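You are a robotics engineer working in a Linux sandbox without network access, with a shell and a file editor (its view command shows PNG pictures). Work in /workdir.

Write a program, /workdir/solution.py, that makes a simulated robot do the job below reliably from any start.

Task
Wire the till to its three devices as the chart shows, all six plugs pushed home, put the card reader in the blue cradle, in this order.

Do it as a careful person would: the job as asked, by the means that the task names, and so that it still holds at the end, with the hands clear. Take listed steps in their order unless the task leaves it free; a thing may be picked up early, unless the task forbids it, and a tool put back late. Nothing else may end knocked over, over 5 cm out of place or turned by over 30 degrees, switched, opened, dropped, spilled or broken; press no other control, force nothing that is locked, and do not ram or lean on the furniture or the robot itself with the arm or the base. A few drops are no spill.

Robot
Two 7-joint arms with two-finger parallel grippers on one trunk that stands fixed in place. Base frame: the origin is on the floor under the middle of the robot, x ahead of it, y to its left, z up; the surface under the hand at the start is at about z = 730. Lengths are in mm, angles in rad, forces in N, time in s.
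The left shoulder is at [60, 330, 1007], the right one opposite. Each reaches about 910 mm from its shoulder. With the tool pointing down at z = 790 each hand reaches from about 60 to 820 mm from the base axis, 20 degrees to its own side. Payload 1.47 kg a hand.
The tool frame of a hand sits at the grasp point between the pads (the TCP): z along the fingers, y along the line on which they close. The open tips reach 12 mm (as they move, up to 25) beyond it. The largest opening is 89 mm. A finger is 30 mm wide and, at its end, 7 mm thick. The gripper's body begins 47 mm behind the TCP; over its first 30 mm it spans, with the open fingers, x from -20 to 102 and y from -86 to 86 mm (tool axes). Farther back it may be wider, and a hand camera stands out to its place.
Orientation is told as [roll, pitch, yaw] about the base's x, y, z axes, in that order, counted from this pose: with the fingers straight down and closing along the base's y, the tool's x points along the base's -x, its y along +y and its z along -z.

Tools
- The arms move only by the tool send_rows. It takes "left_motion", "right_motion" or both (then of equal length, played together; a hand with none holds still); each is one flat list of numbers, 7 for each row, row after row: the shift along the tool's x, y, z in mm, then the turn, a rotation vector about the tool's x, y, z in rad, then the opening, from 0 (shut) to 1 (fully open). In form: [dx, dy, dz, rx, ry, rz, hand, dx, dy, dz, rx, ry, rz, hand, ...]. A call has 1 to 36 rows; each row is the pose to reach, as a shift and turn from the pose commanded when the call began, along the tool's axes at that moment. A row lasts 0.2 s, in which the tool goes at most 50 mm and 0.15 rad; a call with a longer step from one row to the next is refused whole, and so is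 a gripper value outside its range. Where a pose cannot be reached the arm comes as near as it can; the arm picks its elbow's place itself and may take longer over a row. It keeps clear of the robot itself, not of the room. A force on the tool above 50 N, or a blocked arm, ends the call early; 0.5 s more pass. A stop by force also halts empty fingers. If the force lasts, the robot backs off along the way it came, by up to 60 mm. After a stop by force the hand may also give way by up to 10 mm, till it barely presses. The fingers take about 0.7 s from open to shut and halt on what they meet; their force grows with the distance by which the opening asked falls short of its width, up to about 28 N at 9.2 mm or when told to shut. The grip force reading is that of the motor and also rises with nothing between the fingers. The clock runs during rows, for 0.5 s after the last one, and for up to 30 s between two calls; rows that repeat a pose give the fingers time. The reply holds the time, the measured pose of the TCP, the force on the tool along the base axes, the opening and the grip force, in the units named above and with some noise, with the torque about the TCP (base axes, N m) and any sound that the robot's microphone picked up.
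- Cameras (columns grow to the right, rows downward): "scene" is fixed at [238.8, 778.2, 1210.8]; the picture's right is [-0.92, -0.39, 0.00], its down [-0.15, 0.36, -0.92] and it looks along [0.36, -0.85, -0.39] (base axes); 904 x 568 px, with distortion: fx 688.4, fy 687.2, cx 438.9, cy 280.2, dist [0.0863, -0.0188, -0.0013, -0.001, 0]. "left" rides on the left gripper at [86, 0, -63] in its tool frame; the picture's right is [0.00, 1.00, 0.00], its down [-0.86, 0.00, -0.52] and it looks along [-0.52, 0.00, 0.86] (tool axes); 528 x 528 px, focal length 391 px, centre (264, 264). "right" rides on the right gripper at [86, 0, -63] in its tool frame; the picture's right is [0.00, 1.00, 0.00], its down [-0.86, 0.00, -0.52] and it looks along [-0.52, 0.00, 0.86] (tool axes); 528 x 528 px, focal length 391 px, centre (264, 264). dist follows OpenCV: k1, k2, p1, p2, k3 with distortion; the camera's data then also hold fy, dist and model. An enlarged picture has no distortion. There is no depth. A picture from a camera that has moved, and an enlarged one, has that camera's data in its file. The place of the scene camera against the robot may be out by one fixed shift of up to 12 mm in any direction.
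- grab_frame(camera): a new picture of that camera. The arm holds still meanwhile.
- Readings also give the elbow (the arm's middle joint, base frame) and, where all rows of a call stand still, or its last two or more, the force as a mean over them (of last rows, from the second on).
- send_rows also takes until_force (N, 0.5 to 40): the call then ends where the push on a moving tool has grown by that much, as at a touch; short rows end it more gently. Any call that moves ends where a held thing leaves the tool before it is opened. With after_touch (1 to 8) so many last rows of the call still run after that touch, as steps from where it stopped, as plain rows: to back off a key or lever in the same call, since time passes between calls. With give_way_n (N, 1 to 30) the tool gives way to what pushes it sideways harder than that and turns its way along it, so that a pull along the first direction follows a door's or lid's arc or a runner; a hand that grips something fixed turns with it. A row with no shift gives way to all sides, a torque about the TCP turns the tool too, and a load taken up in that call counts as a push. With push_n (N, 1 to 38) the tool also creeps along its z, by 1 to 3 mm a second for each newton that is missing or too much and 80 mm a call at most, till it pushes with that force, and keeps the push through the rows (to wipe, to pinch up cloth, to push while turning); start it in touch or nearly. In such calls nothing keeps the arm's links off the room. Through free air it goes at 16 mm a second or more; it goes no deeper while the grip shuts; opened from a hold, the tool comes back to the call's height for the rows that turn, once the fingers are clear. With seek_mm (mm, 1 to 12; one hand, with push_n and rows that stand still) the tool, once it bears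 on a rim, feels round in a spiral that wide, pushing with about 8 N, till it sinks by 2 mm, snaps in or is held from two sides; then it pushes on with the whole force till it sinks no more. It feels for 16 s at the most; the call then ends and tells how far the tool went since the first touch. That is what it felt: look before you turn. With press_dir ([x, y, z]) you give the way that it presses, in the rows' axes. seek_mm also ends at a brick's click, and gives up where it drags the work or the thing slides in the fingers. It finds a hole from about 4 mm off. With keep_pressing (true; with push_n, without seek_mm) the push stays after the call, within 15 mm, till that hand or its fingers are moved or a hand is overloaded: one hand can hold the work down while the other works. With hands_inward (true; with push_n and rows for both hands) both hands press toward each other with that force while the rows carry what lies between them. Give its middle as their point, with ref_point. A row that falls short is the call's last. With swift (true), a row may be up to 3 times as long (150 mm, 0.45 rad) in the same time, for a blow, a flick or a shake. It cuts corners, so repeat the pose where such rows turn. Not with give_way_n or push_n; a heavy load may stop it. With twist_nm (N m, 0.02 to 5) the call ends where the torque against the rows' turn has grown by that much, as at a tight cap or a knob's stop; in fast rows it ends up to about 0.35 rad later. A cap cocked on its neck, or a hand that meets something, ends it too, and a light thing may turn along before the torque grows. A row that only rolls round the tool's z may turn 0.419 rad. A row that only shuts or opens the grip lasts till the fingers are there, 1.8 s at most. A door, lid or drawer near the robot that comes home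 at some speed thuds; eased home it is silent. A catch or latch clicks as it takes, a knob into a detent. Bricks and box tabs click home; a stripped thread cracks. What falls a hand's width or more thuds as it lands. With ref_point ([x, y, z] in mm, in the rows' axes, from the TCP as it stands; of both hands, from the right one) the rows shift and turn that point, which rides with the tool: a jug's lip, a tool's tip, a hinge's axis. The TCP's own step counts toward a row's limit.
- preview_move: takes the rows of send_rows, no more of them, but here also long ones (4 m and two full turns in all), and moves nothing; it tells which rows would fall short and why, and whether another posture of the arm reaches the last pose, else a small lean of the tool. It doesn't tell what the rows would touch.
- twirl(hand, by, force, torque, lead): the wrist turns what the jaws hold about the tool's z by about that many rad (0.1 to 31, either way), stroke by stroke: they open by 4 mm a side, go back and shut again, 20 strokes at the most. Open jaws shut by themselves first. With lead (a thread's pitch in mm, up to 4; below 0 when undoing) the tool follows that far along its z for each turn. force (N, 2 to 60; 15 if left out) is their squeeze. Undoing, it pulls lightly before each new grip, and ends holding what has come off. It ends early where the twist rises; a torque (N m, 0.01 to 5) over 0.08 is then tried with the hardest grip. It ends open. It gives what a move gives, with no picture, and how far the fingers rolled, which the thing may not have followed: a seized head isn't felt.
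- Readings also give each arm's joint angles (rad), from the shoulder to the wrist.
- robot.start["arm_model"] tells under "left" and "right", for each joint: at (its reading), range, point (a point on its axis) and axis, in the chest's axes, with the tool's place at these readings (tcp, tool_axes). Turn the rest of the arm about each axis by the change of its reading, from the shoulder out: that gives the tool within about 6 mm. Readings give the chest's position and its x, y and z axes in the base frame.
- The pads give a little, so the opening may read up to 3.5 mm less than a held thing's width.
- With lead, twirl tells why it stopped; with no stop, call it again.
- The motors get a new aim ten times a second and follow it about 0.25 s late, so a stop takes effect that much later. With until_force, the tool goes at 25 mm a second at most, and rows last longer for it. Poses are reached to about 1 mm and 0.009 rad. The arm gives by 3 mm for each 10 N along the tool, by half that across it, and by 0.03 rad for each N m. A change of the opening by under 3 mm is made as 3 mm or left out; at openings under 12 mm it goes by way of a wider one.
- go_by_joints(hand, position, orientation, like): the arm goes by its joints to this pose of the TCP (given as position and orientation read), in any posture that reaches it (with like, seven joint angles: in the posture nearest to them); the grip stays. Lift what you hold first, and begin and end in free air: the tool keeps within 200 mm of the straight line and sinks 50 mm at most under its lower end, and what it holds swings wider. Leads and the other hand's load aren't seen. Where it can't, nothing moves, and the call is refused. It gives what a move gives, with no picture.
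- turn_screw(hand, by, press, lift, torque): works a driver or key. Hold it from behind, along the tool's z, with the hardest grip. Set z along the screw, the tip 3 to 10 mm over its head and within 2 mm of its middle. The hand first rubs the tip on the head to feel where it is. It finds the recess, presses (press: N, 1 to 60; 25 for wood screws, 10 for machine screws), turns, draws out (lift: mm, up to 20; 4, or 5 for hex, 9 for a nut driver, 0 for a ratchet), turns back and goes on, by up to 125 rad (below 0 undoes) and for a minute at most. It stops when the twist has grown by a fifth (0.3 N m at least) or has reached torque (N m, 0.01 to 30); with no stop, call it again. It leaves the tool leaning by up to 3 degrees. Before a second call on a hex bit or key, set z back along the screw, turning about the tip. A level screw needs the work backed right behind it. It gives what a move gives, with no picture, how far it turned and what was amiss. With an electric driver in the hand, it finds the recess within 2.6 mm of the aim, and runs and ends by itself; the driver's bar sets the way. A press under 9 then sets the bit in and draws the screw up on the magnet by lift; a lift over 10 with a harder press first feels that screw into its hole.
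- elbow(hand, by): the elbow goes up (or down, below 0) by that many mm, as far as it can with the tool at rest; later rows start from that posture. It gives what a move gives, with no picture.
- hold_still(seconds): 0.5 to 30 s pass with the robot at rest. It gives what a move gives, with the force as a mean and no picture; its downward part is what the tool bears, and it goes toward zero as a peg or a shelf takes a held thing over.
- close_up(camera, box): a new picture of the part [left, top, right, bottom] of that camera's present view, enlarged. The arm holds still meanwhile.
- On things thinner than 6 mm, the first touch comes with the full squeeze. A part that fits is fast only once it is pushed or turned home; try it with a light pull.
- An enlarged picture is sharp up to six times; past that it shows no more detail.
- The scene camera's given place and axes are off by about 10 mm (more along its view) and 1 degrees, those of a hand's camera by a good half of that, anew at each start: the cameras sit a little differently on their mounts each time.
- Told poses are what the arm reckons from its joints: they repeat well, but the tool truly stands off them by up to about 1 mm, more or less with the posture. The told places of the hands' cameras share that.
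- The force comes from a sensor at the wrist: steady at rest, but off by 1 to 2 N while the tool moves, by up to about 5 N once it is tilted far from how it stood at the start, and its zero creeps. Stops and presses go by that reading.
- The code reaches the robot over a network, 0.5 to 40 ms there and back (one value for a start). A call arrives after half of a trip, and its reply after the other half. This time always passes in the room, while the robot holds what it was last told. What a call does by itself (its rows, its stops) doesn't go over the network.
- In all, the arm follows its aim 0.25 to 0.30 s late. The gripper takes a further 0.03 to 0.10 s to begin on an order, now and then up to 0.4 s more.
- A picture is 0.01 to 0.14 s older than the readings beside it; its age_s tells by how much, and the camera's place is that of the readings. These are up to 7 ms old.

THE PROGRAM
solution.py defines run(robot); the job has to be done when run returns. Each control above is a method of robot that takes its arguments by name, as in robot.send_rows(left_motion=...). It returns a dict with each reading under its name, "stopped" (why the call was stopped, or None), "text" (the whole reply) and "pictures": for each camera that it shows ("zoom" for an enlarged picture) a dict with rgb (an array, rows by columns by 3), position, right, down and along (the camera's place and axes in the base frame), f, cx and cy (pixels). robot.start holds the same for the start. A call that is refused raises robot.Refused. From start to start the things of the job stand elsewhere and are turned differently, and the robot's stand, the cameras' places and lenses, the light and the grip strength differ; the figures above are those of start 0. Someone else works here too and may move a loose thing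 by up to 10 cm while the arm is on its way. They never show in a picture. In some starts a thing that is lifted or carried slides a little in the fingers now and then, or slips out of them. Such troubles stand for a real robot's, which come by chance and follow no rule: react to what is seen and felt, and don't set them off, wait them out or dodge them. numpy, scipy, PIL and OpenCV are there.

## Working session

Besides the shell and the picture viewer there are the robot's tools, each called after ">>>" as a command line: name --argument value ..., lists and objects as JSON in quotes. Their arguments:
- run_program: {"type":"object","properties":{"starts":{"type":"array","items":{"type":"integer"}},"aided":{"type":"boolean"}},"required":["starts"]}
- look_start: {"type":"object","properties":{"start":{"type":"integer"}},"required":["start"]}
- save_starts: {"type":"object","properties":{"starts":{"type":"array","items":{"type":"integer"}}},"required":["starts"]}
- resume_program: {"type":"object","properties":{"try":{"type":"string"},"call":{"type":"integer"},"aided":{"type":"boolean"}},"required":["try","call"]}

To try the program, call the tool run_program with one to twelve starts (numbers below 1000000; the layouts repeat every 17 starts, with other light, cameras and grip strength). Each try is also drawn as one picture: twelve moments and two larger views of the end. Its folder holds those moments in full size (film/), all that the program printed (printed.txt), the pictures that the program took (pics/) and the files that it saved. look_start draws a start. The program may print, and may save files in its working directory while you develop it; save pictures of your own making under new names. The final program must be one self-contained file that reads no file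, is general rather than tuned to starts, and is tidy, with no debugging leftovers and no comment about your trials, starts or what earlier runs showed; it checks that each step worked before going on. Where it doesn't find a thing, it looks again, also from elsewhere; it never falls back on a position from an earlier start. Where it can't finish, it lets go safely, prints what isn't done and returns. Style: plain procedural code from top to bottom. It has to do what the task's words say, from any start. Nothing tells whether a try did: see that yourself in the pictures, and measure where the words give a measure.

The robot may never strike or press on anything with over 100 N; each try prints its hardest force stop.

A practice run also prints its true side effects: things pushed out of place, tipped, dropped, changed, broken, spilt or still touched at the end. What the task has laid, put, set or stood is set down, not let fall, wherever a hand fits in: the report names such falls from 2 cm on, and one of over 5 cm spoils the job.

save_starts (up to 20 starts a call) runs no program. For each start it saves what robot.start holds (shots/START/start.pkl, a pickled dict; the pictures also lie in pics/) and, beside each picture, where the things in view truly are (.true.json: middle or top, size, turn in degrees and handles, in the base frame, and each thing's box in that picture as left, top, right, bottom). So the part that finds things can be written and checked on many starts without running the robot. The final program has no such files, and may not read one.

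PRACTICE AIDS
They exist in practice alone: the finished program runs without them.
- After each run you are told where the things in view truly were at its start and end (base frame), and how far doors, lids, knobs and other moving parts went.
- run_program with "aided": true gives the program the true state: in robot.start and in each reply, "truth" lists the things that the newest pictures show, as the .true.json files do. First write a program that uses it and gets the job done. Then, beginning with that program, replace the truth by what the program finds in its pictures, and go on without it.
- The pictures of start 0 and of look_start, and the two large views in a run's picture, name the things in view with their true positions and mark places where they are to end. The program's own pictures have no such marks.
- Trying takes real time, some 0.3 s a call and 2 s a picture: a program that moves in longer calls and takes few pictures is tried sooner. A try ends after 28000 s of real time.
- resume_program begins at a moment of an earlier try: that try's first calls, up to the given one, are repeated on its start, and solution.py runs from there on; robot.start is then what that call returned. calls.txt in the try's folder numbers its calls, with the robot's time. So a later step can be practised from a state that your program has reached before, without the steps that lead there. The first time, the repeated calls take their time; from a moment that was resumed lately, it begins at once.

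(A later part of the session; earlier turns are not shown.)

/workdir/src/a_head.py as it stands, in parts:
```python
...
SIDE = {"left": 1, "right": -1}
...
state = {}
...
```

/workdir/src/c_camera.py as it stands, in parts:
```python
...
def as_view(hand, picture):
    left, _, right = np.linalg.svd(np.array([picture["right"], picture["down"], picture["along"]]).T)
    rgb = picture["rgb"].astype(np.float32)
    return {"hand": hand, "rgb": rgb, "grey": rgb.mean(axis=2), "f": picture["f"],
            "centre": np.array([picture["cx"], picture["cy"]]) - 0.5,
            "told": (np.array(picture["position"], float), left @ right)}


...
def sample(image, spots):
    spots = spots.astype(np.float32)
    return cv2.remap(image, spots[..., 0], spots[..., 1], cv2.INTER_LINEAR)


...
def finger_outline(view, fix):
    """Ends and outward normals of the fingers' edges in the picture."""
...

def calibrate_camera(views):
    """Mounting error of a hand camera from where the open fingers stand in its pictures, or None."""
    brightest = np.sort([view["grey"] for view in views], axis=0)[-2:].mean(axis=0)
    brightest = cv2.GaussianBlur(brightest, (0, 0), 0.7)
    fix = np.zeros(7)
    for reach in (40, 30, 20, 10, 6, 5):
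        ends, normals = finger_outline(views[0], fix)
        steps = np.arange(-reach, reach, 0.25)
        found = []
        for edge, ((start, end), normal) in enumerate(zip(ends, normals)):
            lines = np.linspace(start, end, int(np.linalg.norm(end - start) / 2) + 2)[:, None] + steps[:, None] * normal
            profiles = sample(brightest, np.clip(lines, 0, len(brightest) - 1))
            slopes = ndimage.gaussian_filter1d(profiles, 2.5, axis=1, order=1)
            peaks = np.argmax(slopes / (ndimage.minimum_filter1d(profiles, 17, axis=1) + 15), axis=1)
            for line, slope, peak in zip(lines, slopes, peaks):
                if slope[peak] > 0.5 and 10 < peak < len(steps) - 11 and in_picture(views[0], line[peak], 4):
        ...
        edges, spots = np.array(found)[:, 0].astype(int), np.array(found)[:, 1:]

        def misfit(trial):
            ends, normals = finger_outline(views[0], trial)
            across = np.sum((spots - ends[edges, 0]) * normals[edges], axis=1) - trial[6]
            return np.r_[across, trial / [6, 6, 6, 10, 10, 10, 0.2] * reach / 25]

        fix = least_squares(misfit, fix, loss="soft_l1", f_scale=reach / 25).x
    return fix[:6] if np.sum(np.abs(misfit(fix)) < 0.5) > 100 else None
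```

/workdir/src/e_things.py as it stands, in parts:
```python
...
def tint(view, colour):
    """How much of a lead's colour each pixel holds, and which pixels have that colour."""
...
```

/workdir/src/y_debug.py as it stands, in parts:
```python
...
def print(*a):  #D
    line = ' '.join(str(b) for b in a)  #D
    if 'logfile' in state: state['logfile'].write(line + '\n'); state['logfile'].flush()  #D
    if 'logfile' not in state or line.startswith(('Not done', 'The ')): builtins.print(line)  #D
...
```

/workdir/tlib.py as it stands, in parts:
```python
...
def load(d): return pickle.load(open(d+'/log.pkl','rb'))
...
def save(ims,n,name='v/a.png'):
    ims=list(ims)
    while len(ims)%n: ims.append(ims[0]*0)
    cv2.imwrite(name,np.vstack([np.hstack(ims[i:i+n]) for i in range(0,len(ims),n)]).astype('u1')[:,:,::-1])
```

>>> run_program --starts '[14,15,16]' --aided true

```text
start 14: the program ran to its end; ended at 63 s after 58 calls; force stops 0; side effects: none; picture: runs/009_start14/film.png
truly, at the start (base frame, mm): blue lead middle [556.0, 421.0, 733.0]; blue plug middle [660.0, 504.0, 737.0], turned -94.0 degrees; blue plug middle [646.0, 324.0, 737.0], turned -94.0 degrees; yellow lead middle [614.0, 12.0, 733.0]; yellow plug middle [665.0, 153.0, 737.0], turned -67.0 degrees; yellow plug middle [751.0, -50.0, 737.0], turned -67.0 degrees; red lead middle [509.0, -44.0, 733.0]; red plug middle [582.0, 67.0, 738.0], turned -76.0 degrees; red plug middle [624.0, -108.0, 737.0], turned -76.0 degrees; card reader middle [510.0, -302.0, 744.0], turned -12.0 degrees; blue cradle top [793.0, -115.0, 760.0], turned -90.0 degrees
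truly, at the end (base frame, mm): blue lead middle [556.0, 421.0, 733.0]; blue plug middle [660.0, 504.0, 737.0], turned -94.0 degrees; blue plug middle [646.0, 324.0, 737.0], turned -94.0 degrees; yellow lead middle [614.0, 12.0, 733.0]; yellow plug middle [665.0, 153.0, 737.0], turned -67.0 degrees; yellow plug middle [751.0, -50.0, 737.0], turned -67.0 degrees; red lead middle [509.0, -44.0, 733.0]; red plug middle [582.0, 67.0, 738.0], turned -76.0 degrees; red plug middle [624.0, -108.0, 737.0], turned -76.0 degrees; card reader middle [510.0, -302.0, 744.0], turned -12.0 degrees; blue cradle top [793.0, -115.0, 760.0], turned -90.0 degrees; party balloon pack middle [597.0, -490.0, 787.0], turned -88.0 degrees; party whistle pack middle [597.0, -570.0, 787.0], turned -87.0 degrees; birthday candle pack middle [597.0, -650.0, 787.0], turned -94.0 degrees; tomato price ticket middle [529.0, 725.0, 757.0], turned -90.0 degrees; party whistle pack middle [663.0, -490.0, 787.0], turned -88.0 degrees

start 15: the program ran to its end; ended at 70 s after 58 calls; force stops 0; side effects: none; picture: runs/009_start15/film.png
truly, at the start (base frame, mm): blue lead middle [622.0, 312.0, 733.0]; blue plug middle [642.0, 442.0, 737.0], turned -51.0 degrees; blue plug middle [754.0, 302.0, 737.0], turned -52.0 degrees; yellow lead middle [549.0, 248.0, 734.0]; yellow plug middle [689.0, 277.0, 738.0], turned -131.0 degrees; yellow plug middle [567.0, 94.0, 737.0], turned -126.0 degrees; red lead middle [520.0, -128.0, 733.0]; red plug middle [619.0, -39.0, 737.0], turned -91.0 degrees; red plug middle [615.0, -219.0, 737.0], turned -91.0 degrees; card reader middle [576.0, -293.0, 744.0], turned -111.0 degrees; blue cradle top [793.0, -115.0, 760.0], turned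 -90.0 degrees; tomato price ticket middle [529.0, 725.0, 757.0], turned -90.0 degrees; breadcrumb price ticket middle [529.0, 800.0, 757.0], turned -90.0 degrees; ticket holder middle [530.0, 800.0, 738.0], turned -90.0 degrees
truly, at the end (base frame, mm): blue lead middle [622.0, 312.0, 733.0]; blue plug middle [642.0, 442.0, 737.0], turned -51.0 degrees; blue plug middle [754.0, 302.0, 737.0], turned -52.0 degrees; yellow lead middle [549.0, 248.0, 734.0]; yellow plug middle [689.0, 277.0, 738.0], turned -131.0 degrees; yellow plug middle [567.0, 94.0, 737.0], turned -126.0 degrees; red lead middle [520.0, -128.0, 733.0]; red plug middle [619.0, -39.0, 737.0], turned -91.0 degrees; red plug middle [615.0, -219.0, 737.0], turned -91.0 degrees; card reader middle [576.0, -293.0, 744.0], turned -111.0 degrees; blue cradle top [793.0, -115.0, 760.0], turned -90.0 degrees; party balloon pack middle [597.0, -490.0, 787.0], turned -88.0 degrees; party whistle pack middle [597.0, -570.0, 787.0], turned -87.0 degrees; birthday candle pack middle [597.0, -650.0, 787.0], turned -94.0 degrees; tomato price ticket middle [529.0, 725.0, 757.0], turned -90.0 degrees

start 16: the program ran to its end; ended at 68 s after 58 calls; force stops 0; side effects: none; picture: runs/009_start16/film.png
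truly, at the start (base frame, mm): blue lead middle [559.0, 290.0, 733.0]; blue plug middle [671.0, 361.0, 737.0], turned -101.0 degrees; blue plug middle [636.0, 184.0, 737.0], turned -101.0 degrees; yellow lead middle [498.0, -146.0, 734.0]; yellow plug middle [605.0, -38.0, 737.0], turned -89.0 degrees; yellow plug middle [595.0, -258.0, 737.0], turned -92.0 degrees; red lead middle [501.0, -278.0, 733.0]; red plug middle [584.0, -179.0, 737.0], turned -82.0 degrees; red plug middle [612.0, -356.0, 737.0], turned -85.0 degrees; card reader middle [629.0, -432.0, 744.0], turned -89.0 degrees; blue cradle top [793.0, -265.0, 760.0], turned -90.0 degrees
truly, at the end (base frame, mm): blue lead middle [559.0, 290.0, 733.0]; blue plug middle [671.0, 361.0, 737.0], turned -101.0 degrees; blue plug middle [636.0, 184.0, 737.0], turned -101.0 degrees; yellow lead middle [498.0, -146.0, 734.0]; yellow plug middle [605.0, -38.0, 737.0], turned -89.0 degrees; yellow plug middle [595.0, -258.0, 737.0], turned -92.0 degrees; red lead middle [501.0, -278.0, 733.0]; red plug middle [584.0, -179.0, 737.0], turned -82.0 degrees; card reader middle [629.0, -432.0, 744.0], turned -89.0 degrees; party balloon pack middle [597.0, -640.0, 787.0], turned -88.0 degrees; party whistle pack middle [597.0, -720.0, 787.0], turned -87.0 degrees
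```

```bash
cd /workdir; grep -h 'cpu\|saved' runs/008_start1/log.txt runs/009_start14/log.txt; cat > mont2.py <<'E'
import sys,glob,cv2,numpy as np
ims=[]
for s in sys.argv[1:]:
    f=sorted(glob.glob(f'runs/00[789]_start{s}/d01_scene.jpg'))[0]
    im=cv2.imread(f)[30:,130:]; im=cv2.resize(im,None,fx=0.9,fy=0.9,interpolation=cv2.INTER_AREA)
    cv2.putText(im,s,(5,20),0,0.7,(255,255,255),2); ims.append(im)
while len(ims)%2: ims.append(ims[0]*0)
cv2.imwrite('m.jpg',np.vstack([np.hstack(ims[i:i+2]) for i in range(0,len(ims),2)]))
E
python mont2.py 1 2 3 4 5 6 8 9; cp m.jpg m1.jpg; python mont2.py 10 11 12 13 14 15 16 0
```

```text
cpus 2 /workdir/runs/008_start1 vm
cpu 5.749269499
  saved d01_scene real 92
cpu 8.327150838
cpus 2 /workdir/runs/009_start14 vm
cpu 5.430860758
  saved d01_scene real 87
cpu 7.960143857
```

View /workdir/m1.jpg

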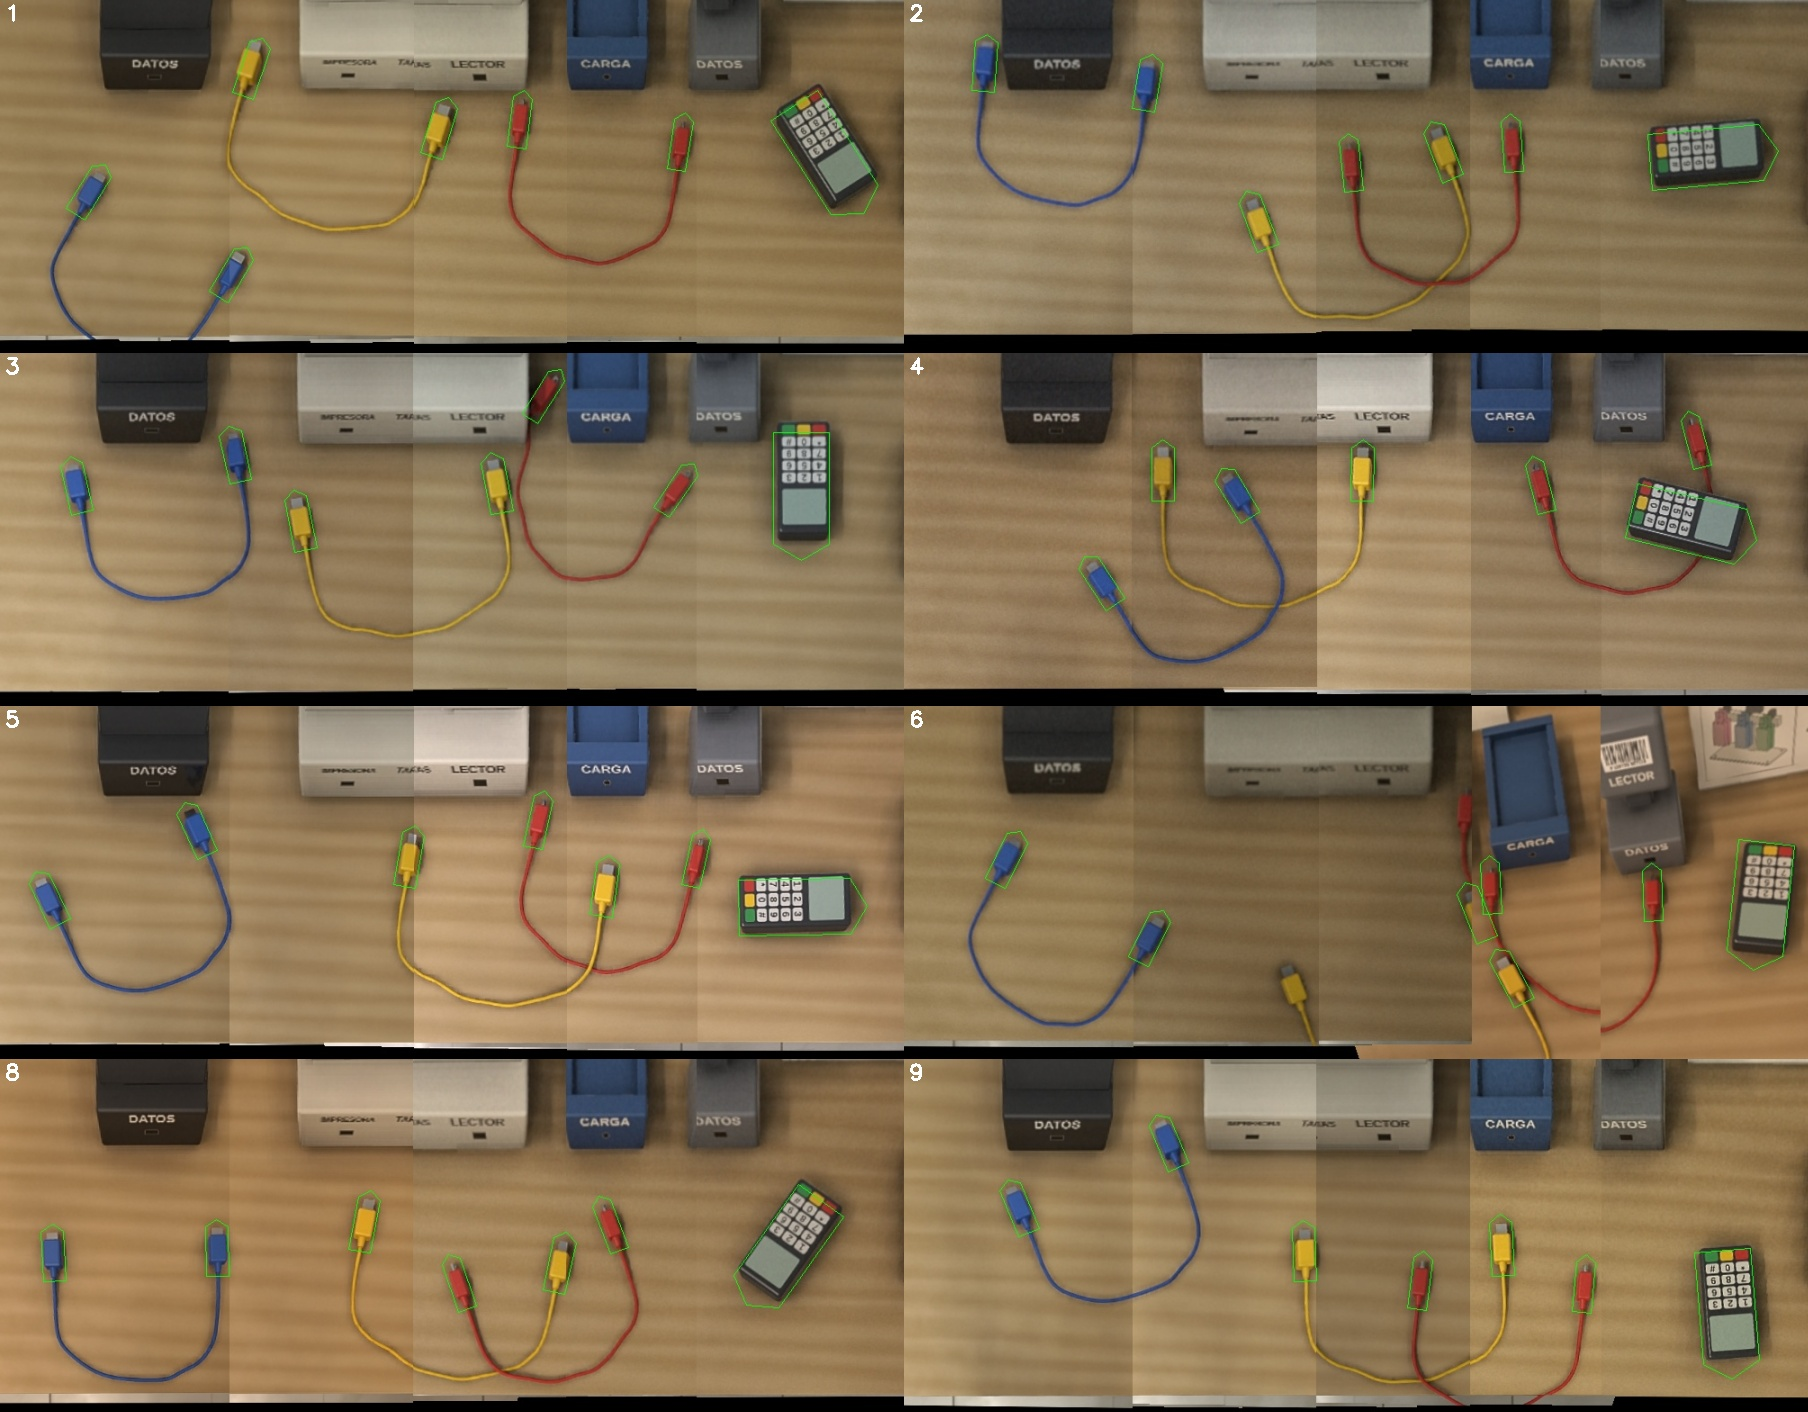

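View /workdir/m.jpg

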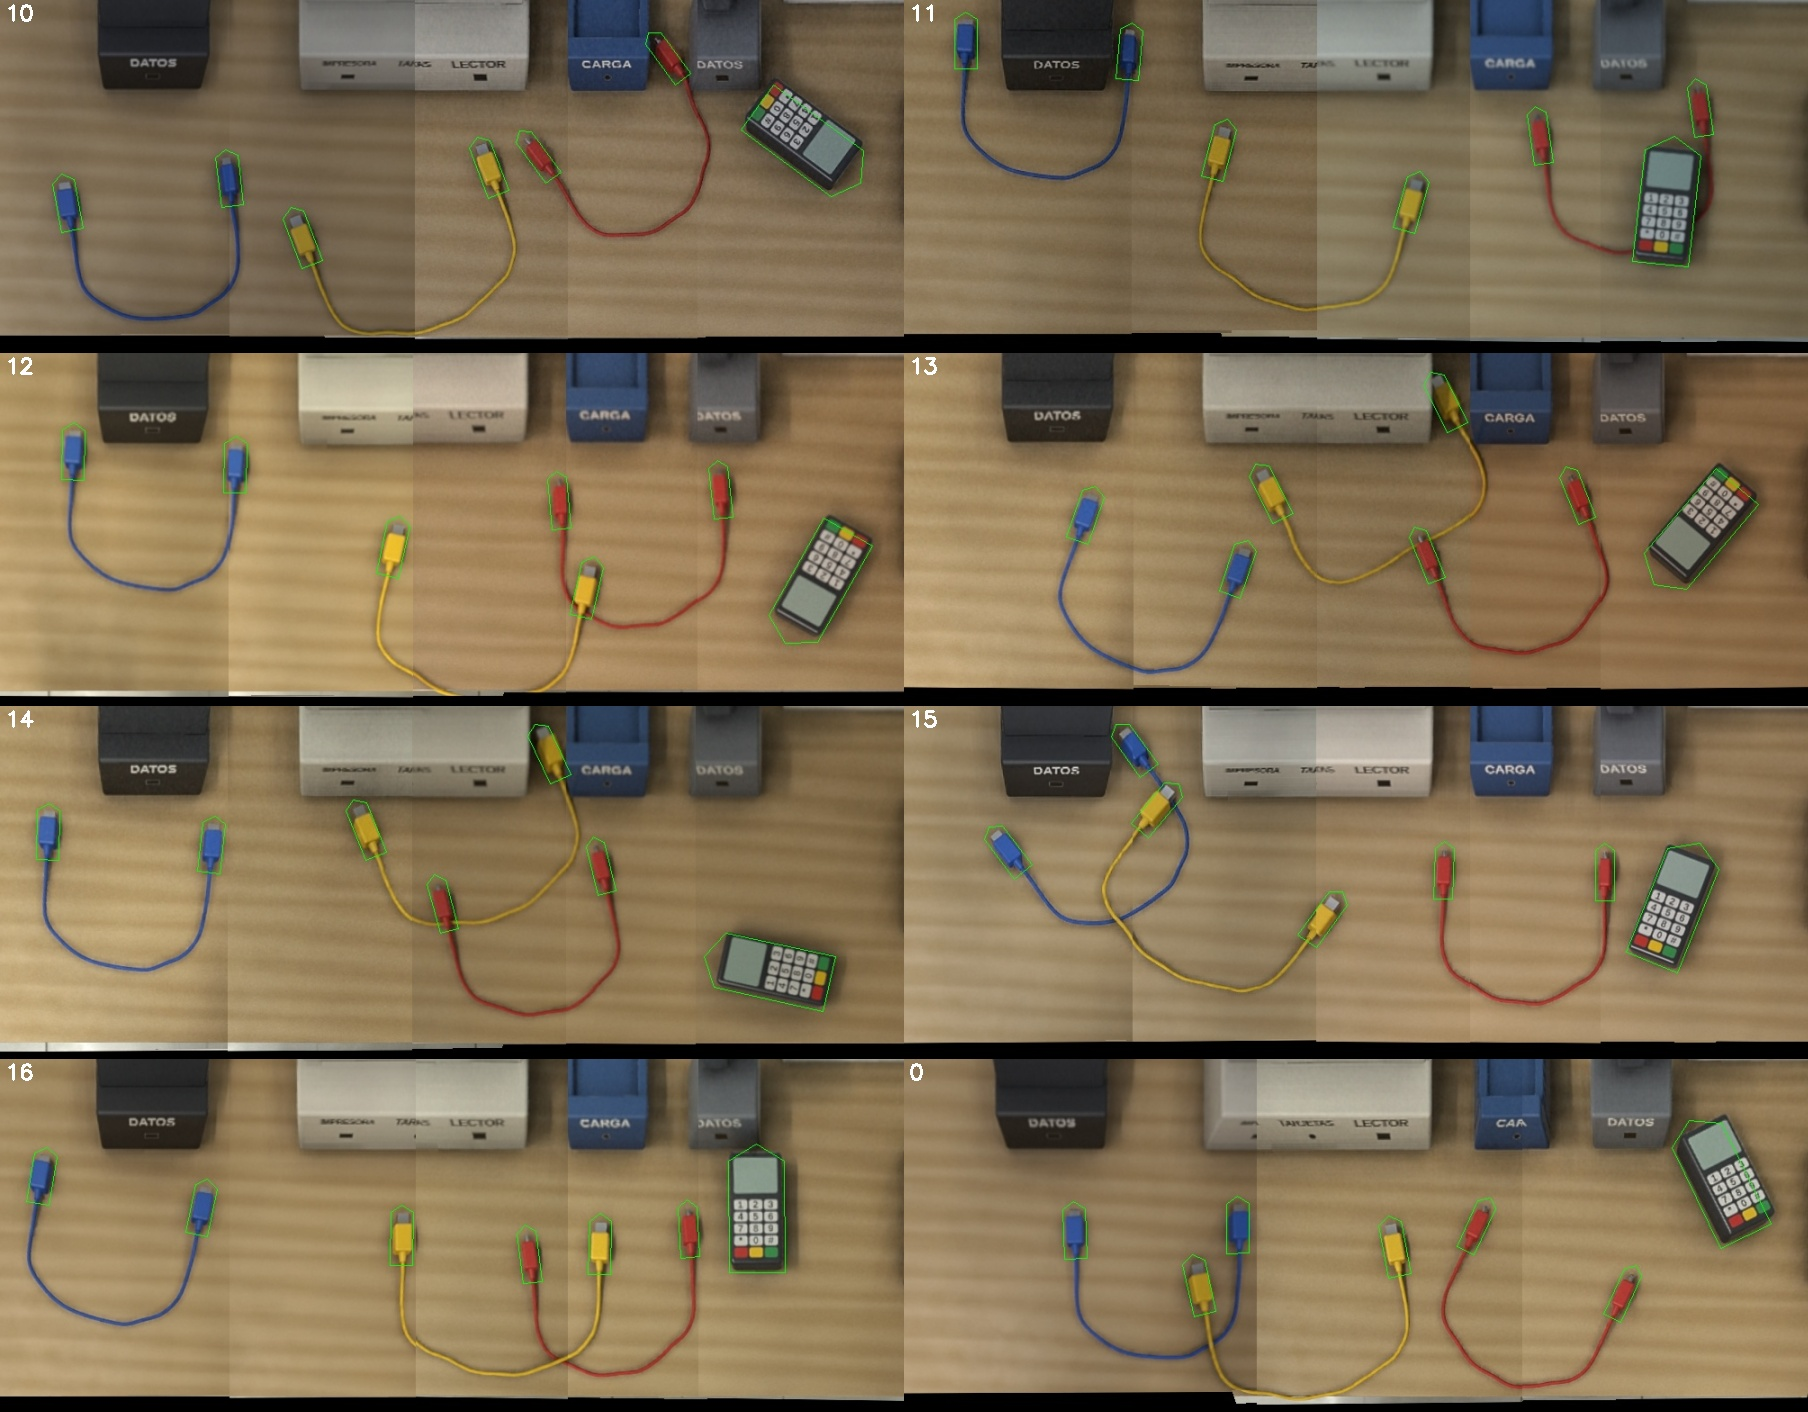

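```bash
cd /workdir && for s in 1 2 3 4 5 6 8 9 10 11 12 13; do echo $s $(grep -h '^fix\|^till' runs/008_start$s/log.txt); done; grep -h '^socket' runs/008_start6/log.txt; ls runs/008_start6/pics | grep -v json; cat tlib.py; python - <<'E'
import cv2,glob,numpy as np
fs=sorted(glob.glob('runs/008_start6/pics/*_right.png'))[1:5]
cv2.imwrite('m.jpg',np.hstack([cv2.resize(cv2.imread(f),(440,440)) for f in fs]))
E
cat runs/008_start6/pics/007_left.json | head -c 700
```

```text
1 fix left [ 4.43 0.8 -7.95 0.54 -0.02 -9.55] fix right [ 2.65 2.47 -10.21 8.11 8.42 4.01] till [655. -50. 755.] 3.08
2 fix left [-4.91 1.7 3.86 0.46 0.39 -3.23] fix right [ -0.46 2. 11.22 1.9 -14.48 6.98] till [655. 51.25 755. ] 2.94
3 fix left [-2.38 0.21 -5.33 -5.42 5.36 1.41] fix right [ 0.78 1.95 -0.78 3.77 4.56 0.13] till [706. -1.25 752.5 ] 3.95
4 fix left [ 1.32 -0.26 -1.44 -7.13 -0.05 -1.82] fix right [ 0.98 1.33 -8.67 1.41 -5.36 -5.47] till [655. 0. 753.75] 2.73
5 fix left [ -1.52 2.63 -11.72 -10.35 11.55 -1.28] fix right [ 1.26 -2.97 -6.47 1.82 -6.74 -7.55] till [655. 48.75 753.75] 3.75
6 fix left [ 2.79 -1.22 -0.93 5.09 11.9 10.03] fix right [ 1.32 32.12 -4.86 216.91 -44.53 -163.65] till [655. 250. 755.] 1.45
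8 fix left [ -2.62 1.39 -12.92 4.63 -6.87 -4.47] fix right [-1.56 -3.16 0.31 -5.08 -6.37 -7.13] till [652. 48.75 753.75] 2.1
9 fix left [ 1.04 -1.87 -13.33 5.88 -12.93 2.81] fix right [-0.61 -0.55 -0.01 -1.67 -6.72 1.89] till [655. 151.25 753.75] 2.75
10 fix left [ 3.41 -0.2 0.11 -5.22 3.14 3.92] fix right [ 3.63 2.35 1.11 5.84 -7.52 -6.79] till [655. 48.75 753.75] 3.03
11 fix left [-0.21 6.1 -5.85 -4.19 10.31 4.97] fix right [ 4.08 -2.37 -9.24 -12.44 -10.34 7.12] till [706. 0. 751.25] 3.54
12 fix left [ 0.54 -1.16 -8.9 6.32 2.53 6.04] fix right [-2.92 -1.93 4.99 4.46 -4.08 2.31] till [655. 101.25 752.5 ] 2.71
13 fix left [-0.79 -0.79 0.48 -9.12 -1.25 8.53] fix right [ 0.19 0.63 5.34 -0.86 -3.19 -10.12] till [706. 150. 752.5] 2.9
socket blue [654.74 324.11 754.49] [-0.26 -0.89 -0.51] 4 0.51
socket red [654.73 249.4  754.55] [-0.27 -0.6  -0.45] 4 0.47
socket yellow [652.31 174.64 756.98] [-2.69 -0.36  1.98] 3 0.5
000_left.png
000_right.png
000_scene.png
007_left.png
012_left.png
016_left.png
021_left.png
028_right.png
033_right.png
038_right.png
042_right.png
047_right.png
051_right.png
059_left.png
063_left.png
068_left.png
import pickle,glob,time,sys
for f in sorted(glob.glob('/workdir/src/[a-y]_*.py')): exec(open(f).read())
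def load(d): return pickle.load(open(d+'/log.pkl','rb'))
def setup(L,pre='far'):
    state['camera_fix']={}
    for l in L: l['v']=as_view(l['hand'],l['pic'])
    for h in SIDE: state['camera_fix'][h]=calibrate_camera([l['v'] for l in L if l['name']==pre+h])
def truth(L,name): return [t for t in L[-1]['r']['truth'] if t['name']==name]
def rect(v,o,a,b,na,nb,s,grid=10,gam=.7):
    A,B=np.meshgrid(np.arange(-na,na,s),np.arange(-nb,nb,s))
    im=sample(v['rgb'],pixels(v,np.array(o,float)+A[...,None]*np.array(a)+B[...,None]*np.array(b))); im=(255*(im/255)**gam).astype('u1')
    if grid:
        for g in np.arange(-(na//grid)*grid,na,grid):
            u=int(round((g+na)/s)); im[::6,u]=(0,255,0); cv2.putText(im,'%g'%g,(u,10),0,.35,(255,0,255))
        for g in np.arange(-(nb//grid)*grid,nb,grid):
            u=int(round((g+nb)/s)); im[u,::6]=(0,255,0); cv2.putText(im,'%g'%g,(0,u),0,.35,(255,0,255))
    return im
def save(ims,n,name='v/a.png'):
    ims=list(ims)
    while len(ims)%n: ims.append(ims[0]*0)
    cv2.imwrite(name,np.vstack([np.hstack(ims[i:i+n]) for i in range(0,len(ims),n)]).astype('u1')[:,:,::-1])
{"position": [410.9, 369.7, 999.2], "right": [-0.1419, 0.9899, 0.0047], "down": [0.6183, 0.0849, 0.7813], "along": [0.773, 0.1138, -0.6241], "f": 391.0, "cx": 264.0, "cy": 264.0, "age_s": 0.034}
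```

View /workdir/m.jpg

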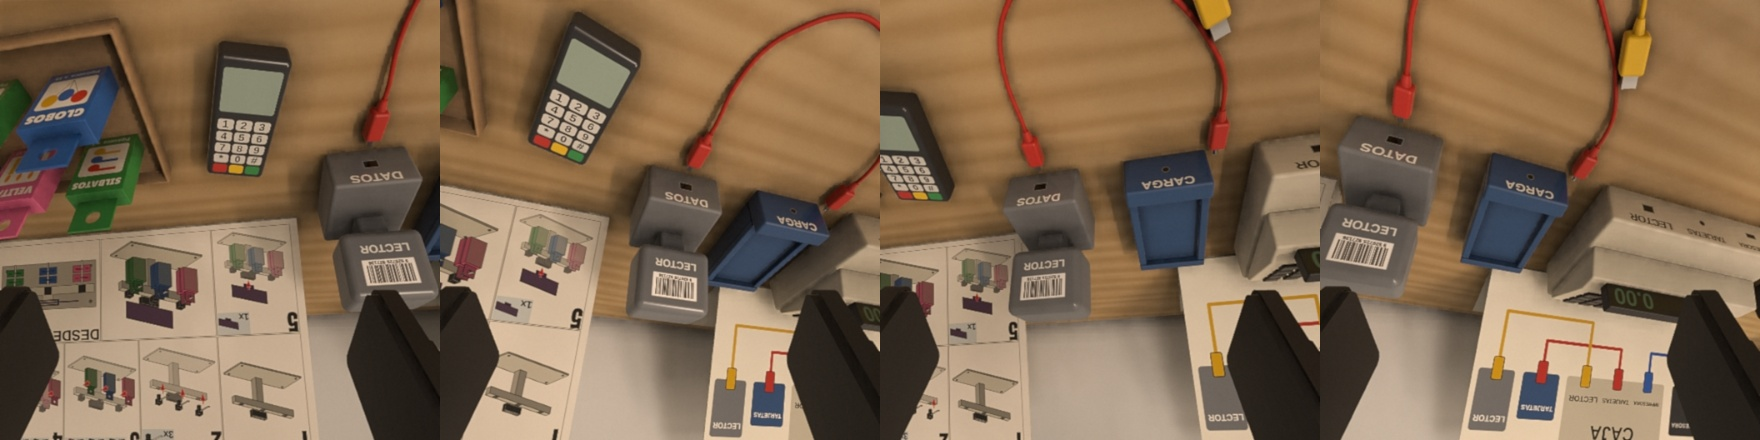

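```bash
cd /workdir && cat >> tlib.py <<'E'
import json
def pic(path):
    d=json.load(open(path[:-4]+'.json')); d['rgb']=cv2.imread(path)[:,:,::-1].copy(); return d
def runviews(d,hand): return [as_view(hand,pic(f)) for f in sorted(glob.glob(f'/workdir/runs/{d}/pics/*_{hand}.png'))[1:5]]
def restore(d,n,kind):
    D=pickle.load(open(glob.glob(f'/workdir/runs/{d}/d{n:02d}_{kind}.pkl')[0],'rb')); state.clear(); state.update(D['state']); state['reply']=D['reply']
    for v in D['views']: v['rgb']=v['rgb'].astype('f4'); v['grey']=v['rgb'].mean(2)
    class R: start=pickle.load(open('/workdir/shots/0/start.pkl','rb'))
    state['robot']=R
    return D
E
cat > t1.py <<'E'
from tlib import *
V=runviews('008_start6','right')
b=np.sort([v['grey'] for v in V],axis=0)[-2:].mean(0)
im=np.dstack([b]*3).clip(0,255).astype('u1').copy()
for e in finger_outline(V[0],np.zeros(7))[0]: cv2.line(im,tuple(e[0].round().astype(int)),tuple(e[1].round().astype(int)),(0,255,0))
cv2.imwrite('m.jpg',cv2.resize(im[280:],None,fx=2,fy=2))
E
python t1.py
```

```text
(no output)
```

View /workdir/m.jpg

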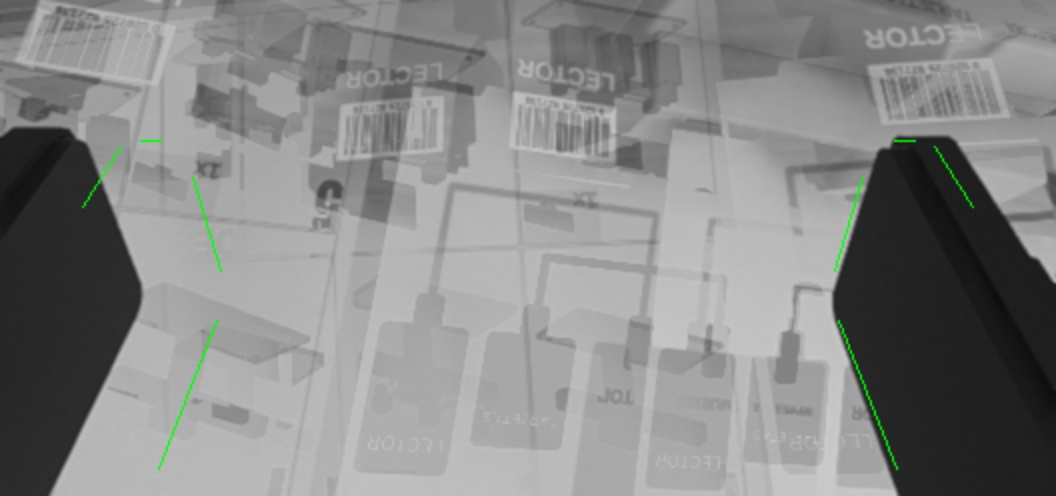

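```bash
cd /workdir && python - <<'E'
s=open('src/c_camera.py').read()
old=s[s.index('def calibrate_camera'):s.index('        ends, normals = finger_outline(views[0], fix)\n        steps')]
new='''def rough_mounting(view, backdrop):
    """The camera's shift that puts the fingers' outline between dark and bright."""
    def contrast(fix):
        ends, normals = finger_outline(view, fix)
        outside, inside = (sample(backdrop, np.clip(ends + side * normals[:, None], 0, len(backdrop) - 1)) for side in (7, -7))
        return np.log((outside + 20) / (inside + 20)).sum()

    shifts = itertools.product(np.arange(-16.0, 17, 2), np.arange(-16.0, 17, 2), np.arange(-24.0, 25, 3))
    return max((np.r_[shift, np.zeros(4)] for shift in shifts), key=contrast)


def calibrate_camera(views):
    """Mounting error of a hand camera from where the open fingers stand in its pictures, or None."""
    brightest = np.sort([view["grey"] for view in views], axis=0)[-2:].mean(axis=0)
    brightest = cv2.GaussianBlur(brightest, (0, 0), 0.7)
    fix = rough_mounting(views[0], cv2.GaussianBlur(brightest, (0, 0), 3.0))
    for reach in (16, 10, 6, 5):
'''
s=s.replace(old,new).replace("return fix[:6] if np.sum(np.abs(misfit(fix)) < 0.5) > 100 else None","return fix[:6] if np.sum(np.abs(misfit(fix)) < 0.5) > 90 and np.abs(fix).max() < 45 else None")
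open('src/c_camera.py','w').write(s)
E
cat > t1.py <<'E'
from tlib import *
for d in sorted(glob.glob('runs/00[789]_*')):
  d=d[5:]
  for h in SIDE:
    t=time.time(); f=calibrate_camera(runviews(d,h)); old=[l for l in open(f'runs/{d}/log.txt') if l.startswith('fix '+h)][0]
    o=np.array(old[old.index('[')+1:old.index(']')].split(),float)
    print(d,h,None if f is None else (f.round(1),(f-o).round(1)),round(time.time()-t,1))
E
python t1.py
```

```text
007_start0 left (array([-2.4,  1.3,  7.1, -1.3,  8.1,  2.4]), array([ 0., -0., -0., -0., -0., -0.])) 0.4
007_start0 right (array([  4.2,  -1. ,  -4.2,   2.5,  -0. , -12.3]), array([-0., -0., -0.,  0., -0.,  0.])) 0.4
007_start7 left (array([ 1. , -1.1,  5.2, -7.9, -3.1,  5.8]), array([-0.,  0.,  0., -0., -0.,  0.])) 0.4
007_start7 right (array([ 5.3,  2.9, -1.3, -5.5, -6.1, -0.1]), array([-0.,  0., -0., -0.,  0., -0.])) 0.4
008_start1 left (array([ 4.4,  0.8, -8. ,  0.5, -0. , -9.5]), array([ 0., -0., -0.,  0.,  0.,  0.])) 0.4
008_start1 right (array([  2.7,   2.5, -10.2,   8.1,   8.4,   4. ]), array([ 0., -0., -0., -0.,  0.,  0.])) 0.4
008_start10 left (array([ 3.4, -0.2,  0.1, -5.2,  3.1,  3.9]), array([-0.,  0., -0.,  0.,  0.,  0.])) 0.4
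008_start10 right (array([ 3.6,  2.3,  1.1,  5.9, -7.5, -6.8]), array([ 0., -0.,  0.,  0.,  0.,  0.])) 0.4
008_start11 left (array([-0.2,  6.1, -5.9, -4.2, 10.3,  5. ]), array([-0.,  0., -0.,  0.,  0.,  0.])) 0.4
008_start11 right (array([  4.1,  -2.4,  -9.2, -12.4, -10.3,   7.1]), array([-0.,  0.,  0.,  0.,  0.,  0.])) 0.4
008_start12 left (array([ 0.5, -1.2, -8.9,  6.3,  2.5,  6. ]), array([ 0., -0.,  0.,  0., -0.,  0.])) 0.4
008_start12 right (array([-2.9, -1.9,  5. ,  4.5, -4.1,  2.3]), array([ 0., -0.,  0.,  0.,  0.,  0.])) 0.4
008_start13 left (array([-0.8, -0.8,  0.5, -9.1, -1.3,  8.5]), array([ 0., -0.,  0., -0., -0.,  0.])) 0.4
008_start13 right (array([  0.2,   0.6,   5.3,  -0.9,  -3.2, -10.1]), array([-0., -0.,  0., -0., -0.,  0.])) 0.4
008_start2 left (array([-4.9,  1.7,  3.9,  0.5,  0.4, -3.2]), array([-0., -0., -0.,  0.,  0., -0.])) 0.4
008_start2 right (array([ -0.5,   2. ,  11.2,   1.9, -14.5,   7. ]), array([ 0., -0.,  0., -0., -0.,  0.])) 0.4
008_start3 left (array([-2.4,  0.2, -5.3, -5.4,  5.3,  1.4]), array([ 0.,  0.,  0., -0., -0.,  0.])) 0.4
008_start3 right (array([ 0.8,  2. , -0.8,  3.8,  4.6,  0.1]), array([ 0.,  0.,  0.,  0., -0.,  0.])) 0.4
008_start4 left (array([ 1.3, -0.3, -1.4, -7.2, -0. , -1.8]), array([ 0., -0.,  0., -0.,  0.,  0.])) 0.4
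008_start4 right (array([ 1. ,  1.3, -8.7,  1.4, -5.4, -5.5]), array([-0., -0.,  0.,  0.,  0.,  0.])) 0.4
008_start5 left (array([ -1.5,   2.6, -11.7, -10.4,  11.5,  -1.3]), array([-0., -0., -0., -0., -0., -0.])) 0.4
008_start5 right (array([ 1.3, -3. , -6.5,  1.8, -6.7, -7.5]), array([-0.,  0., -0.,  0., -0.,  0.])) 0.4
008_start6 left (array([ 2.8, -1.2, -0.9,  5.1, 11.9, 10. ]), array([-0.,  0.,  0., -0., -0.,  0.])) 0.4
008_start6 right (array([ 5.5,  4.2, 14. , -1.3, -5.2, -9. ]), array([   4.2,  -27.9,   18.8, -218.3,   39.3,  154.6])) 0.4
008_start8 left (array([ -2.6,   1.4, -12.9,   4.6,  -6.9,  -4.5]), array([ 0.,  0.,  0.,  0., -0.,  0.])) 0.4
008_start8 right (array([-1.6, -3.2,  0.3, -5.1, -6.4, -7.1]), array([-0., -0., -0., -0.,  0., -0.])) 0.4
008_start9 left (array([  1. ,  -1.9, -13.3,   5.9, -12.9,   2.8]), array([ 0.,  0., -0.,  0.,  0.,  0.])) 0.4
008_start9 right (array([-0.6, -0.6, -0. , -1.7, -6.7,  1.9]), array([ 0., -0.,  0., -0., -0.,  0.])) 0.4
009_start14 left (array([  4.4,  -1.2, -10.1,   4.5,   1.2,  -2.6]), array([ 0.,  0.,  0., -0., -0., -0.])) 0.4
009_start14 right (array([ 4.8, -3.5,  0.3, -5.3,  1.7,  4.5]), array([-0., -0.,  0., -0.,  0., -0.])) 0.4
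009_start15 left (array([-2.1, -0.1, -2.8, -4. , -1. , -8.5]), array([-0., -0.,  0.,  0., -0.,  0.])) 0.4
009_start15 right (array([-1.4, -0.5,  4.3, -2.9, -7.3,  4.1]), array([-0.,  0.,  0.,  0.,  0., -0.])) 0.4
009_start16 left (array([ 0.8, -5.8,  4. , -5.2,  1.7, -5.6]), array([ 0., -0.,  0., -0., -0.,  0.])) 0.4
009_start16 right (array([-2.2,  1.7, -6.2,  3.3, -8.7,  8.1]), array([-0.,  0.,  0., -0., -0.,  0.])) 0.4
```

```bash
cd /workdir && sed -i 's#trial / \[6, 6, 6, 10, 10, 10, 0.2\]#trial / [4, 4, 8, 8, 8, 8, 0.2]#' src/c_camera.py && ls runs/007_start0/pics/*zoom.png | tr '\n' ' '; cat > t1.py <<'E'
from tlib import *
ims=[]
for d,n,hand,zs,c in (('007_start0',4,'left',(2,3),'blue'),('007_start7',2,'left',(0,1),'blue'),('007_start7',9,'right',(6,7),'red')):
    restore(d,n,'hand'); fs=sorted(glob.glob(f'runs/{d}/pics/*zoom.png'))
    for z in zs:
        v=as_view(hand,pic(fs[z])); s,m=tint(v,c)
        ims+= [v['rgb'], np.dstack([s/np.percentile(s,99)*255]*3).clip(0,255)]
        e=m^ndimage.binary_erosion(m); ims[-1][e]=(255,0,0); print(np.percentile(s,99))
save([cv2.resize(i,(400,400)) for i in ims],4,'m.jpg')
E
python t1.py
```

```text
runs/007_start0/pics/078_zoom.png runs/007_start0/pics/091_zoom.png runs/007_start0/pics/129_zoom.png runs/007_start0/pics/140_zoom.png runs/007_start0/pics/243_zoom.png runs/007_start0/pics/253_zoom.png runs/007_start0/pics/288_zoom.png runs/007_start0/pics/298_zoom.png runs/007_start0/pics/363_zoom.png runs/007_start0/pics/373_zoom.png runs/007_start0/pics/467_zoom.png runs/007_start0/pics/478_zoom.png runs/007_start0/pics/510_zoom.png runs/007_start0/pics/521_zoom.png 1.5250031
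1.9948759
2.0169735
2.2092712
1.0479469
0.9382225
```

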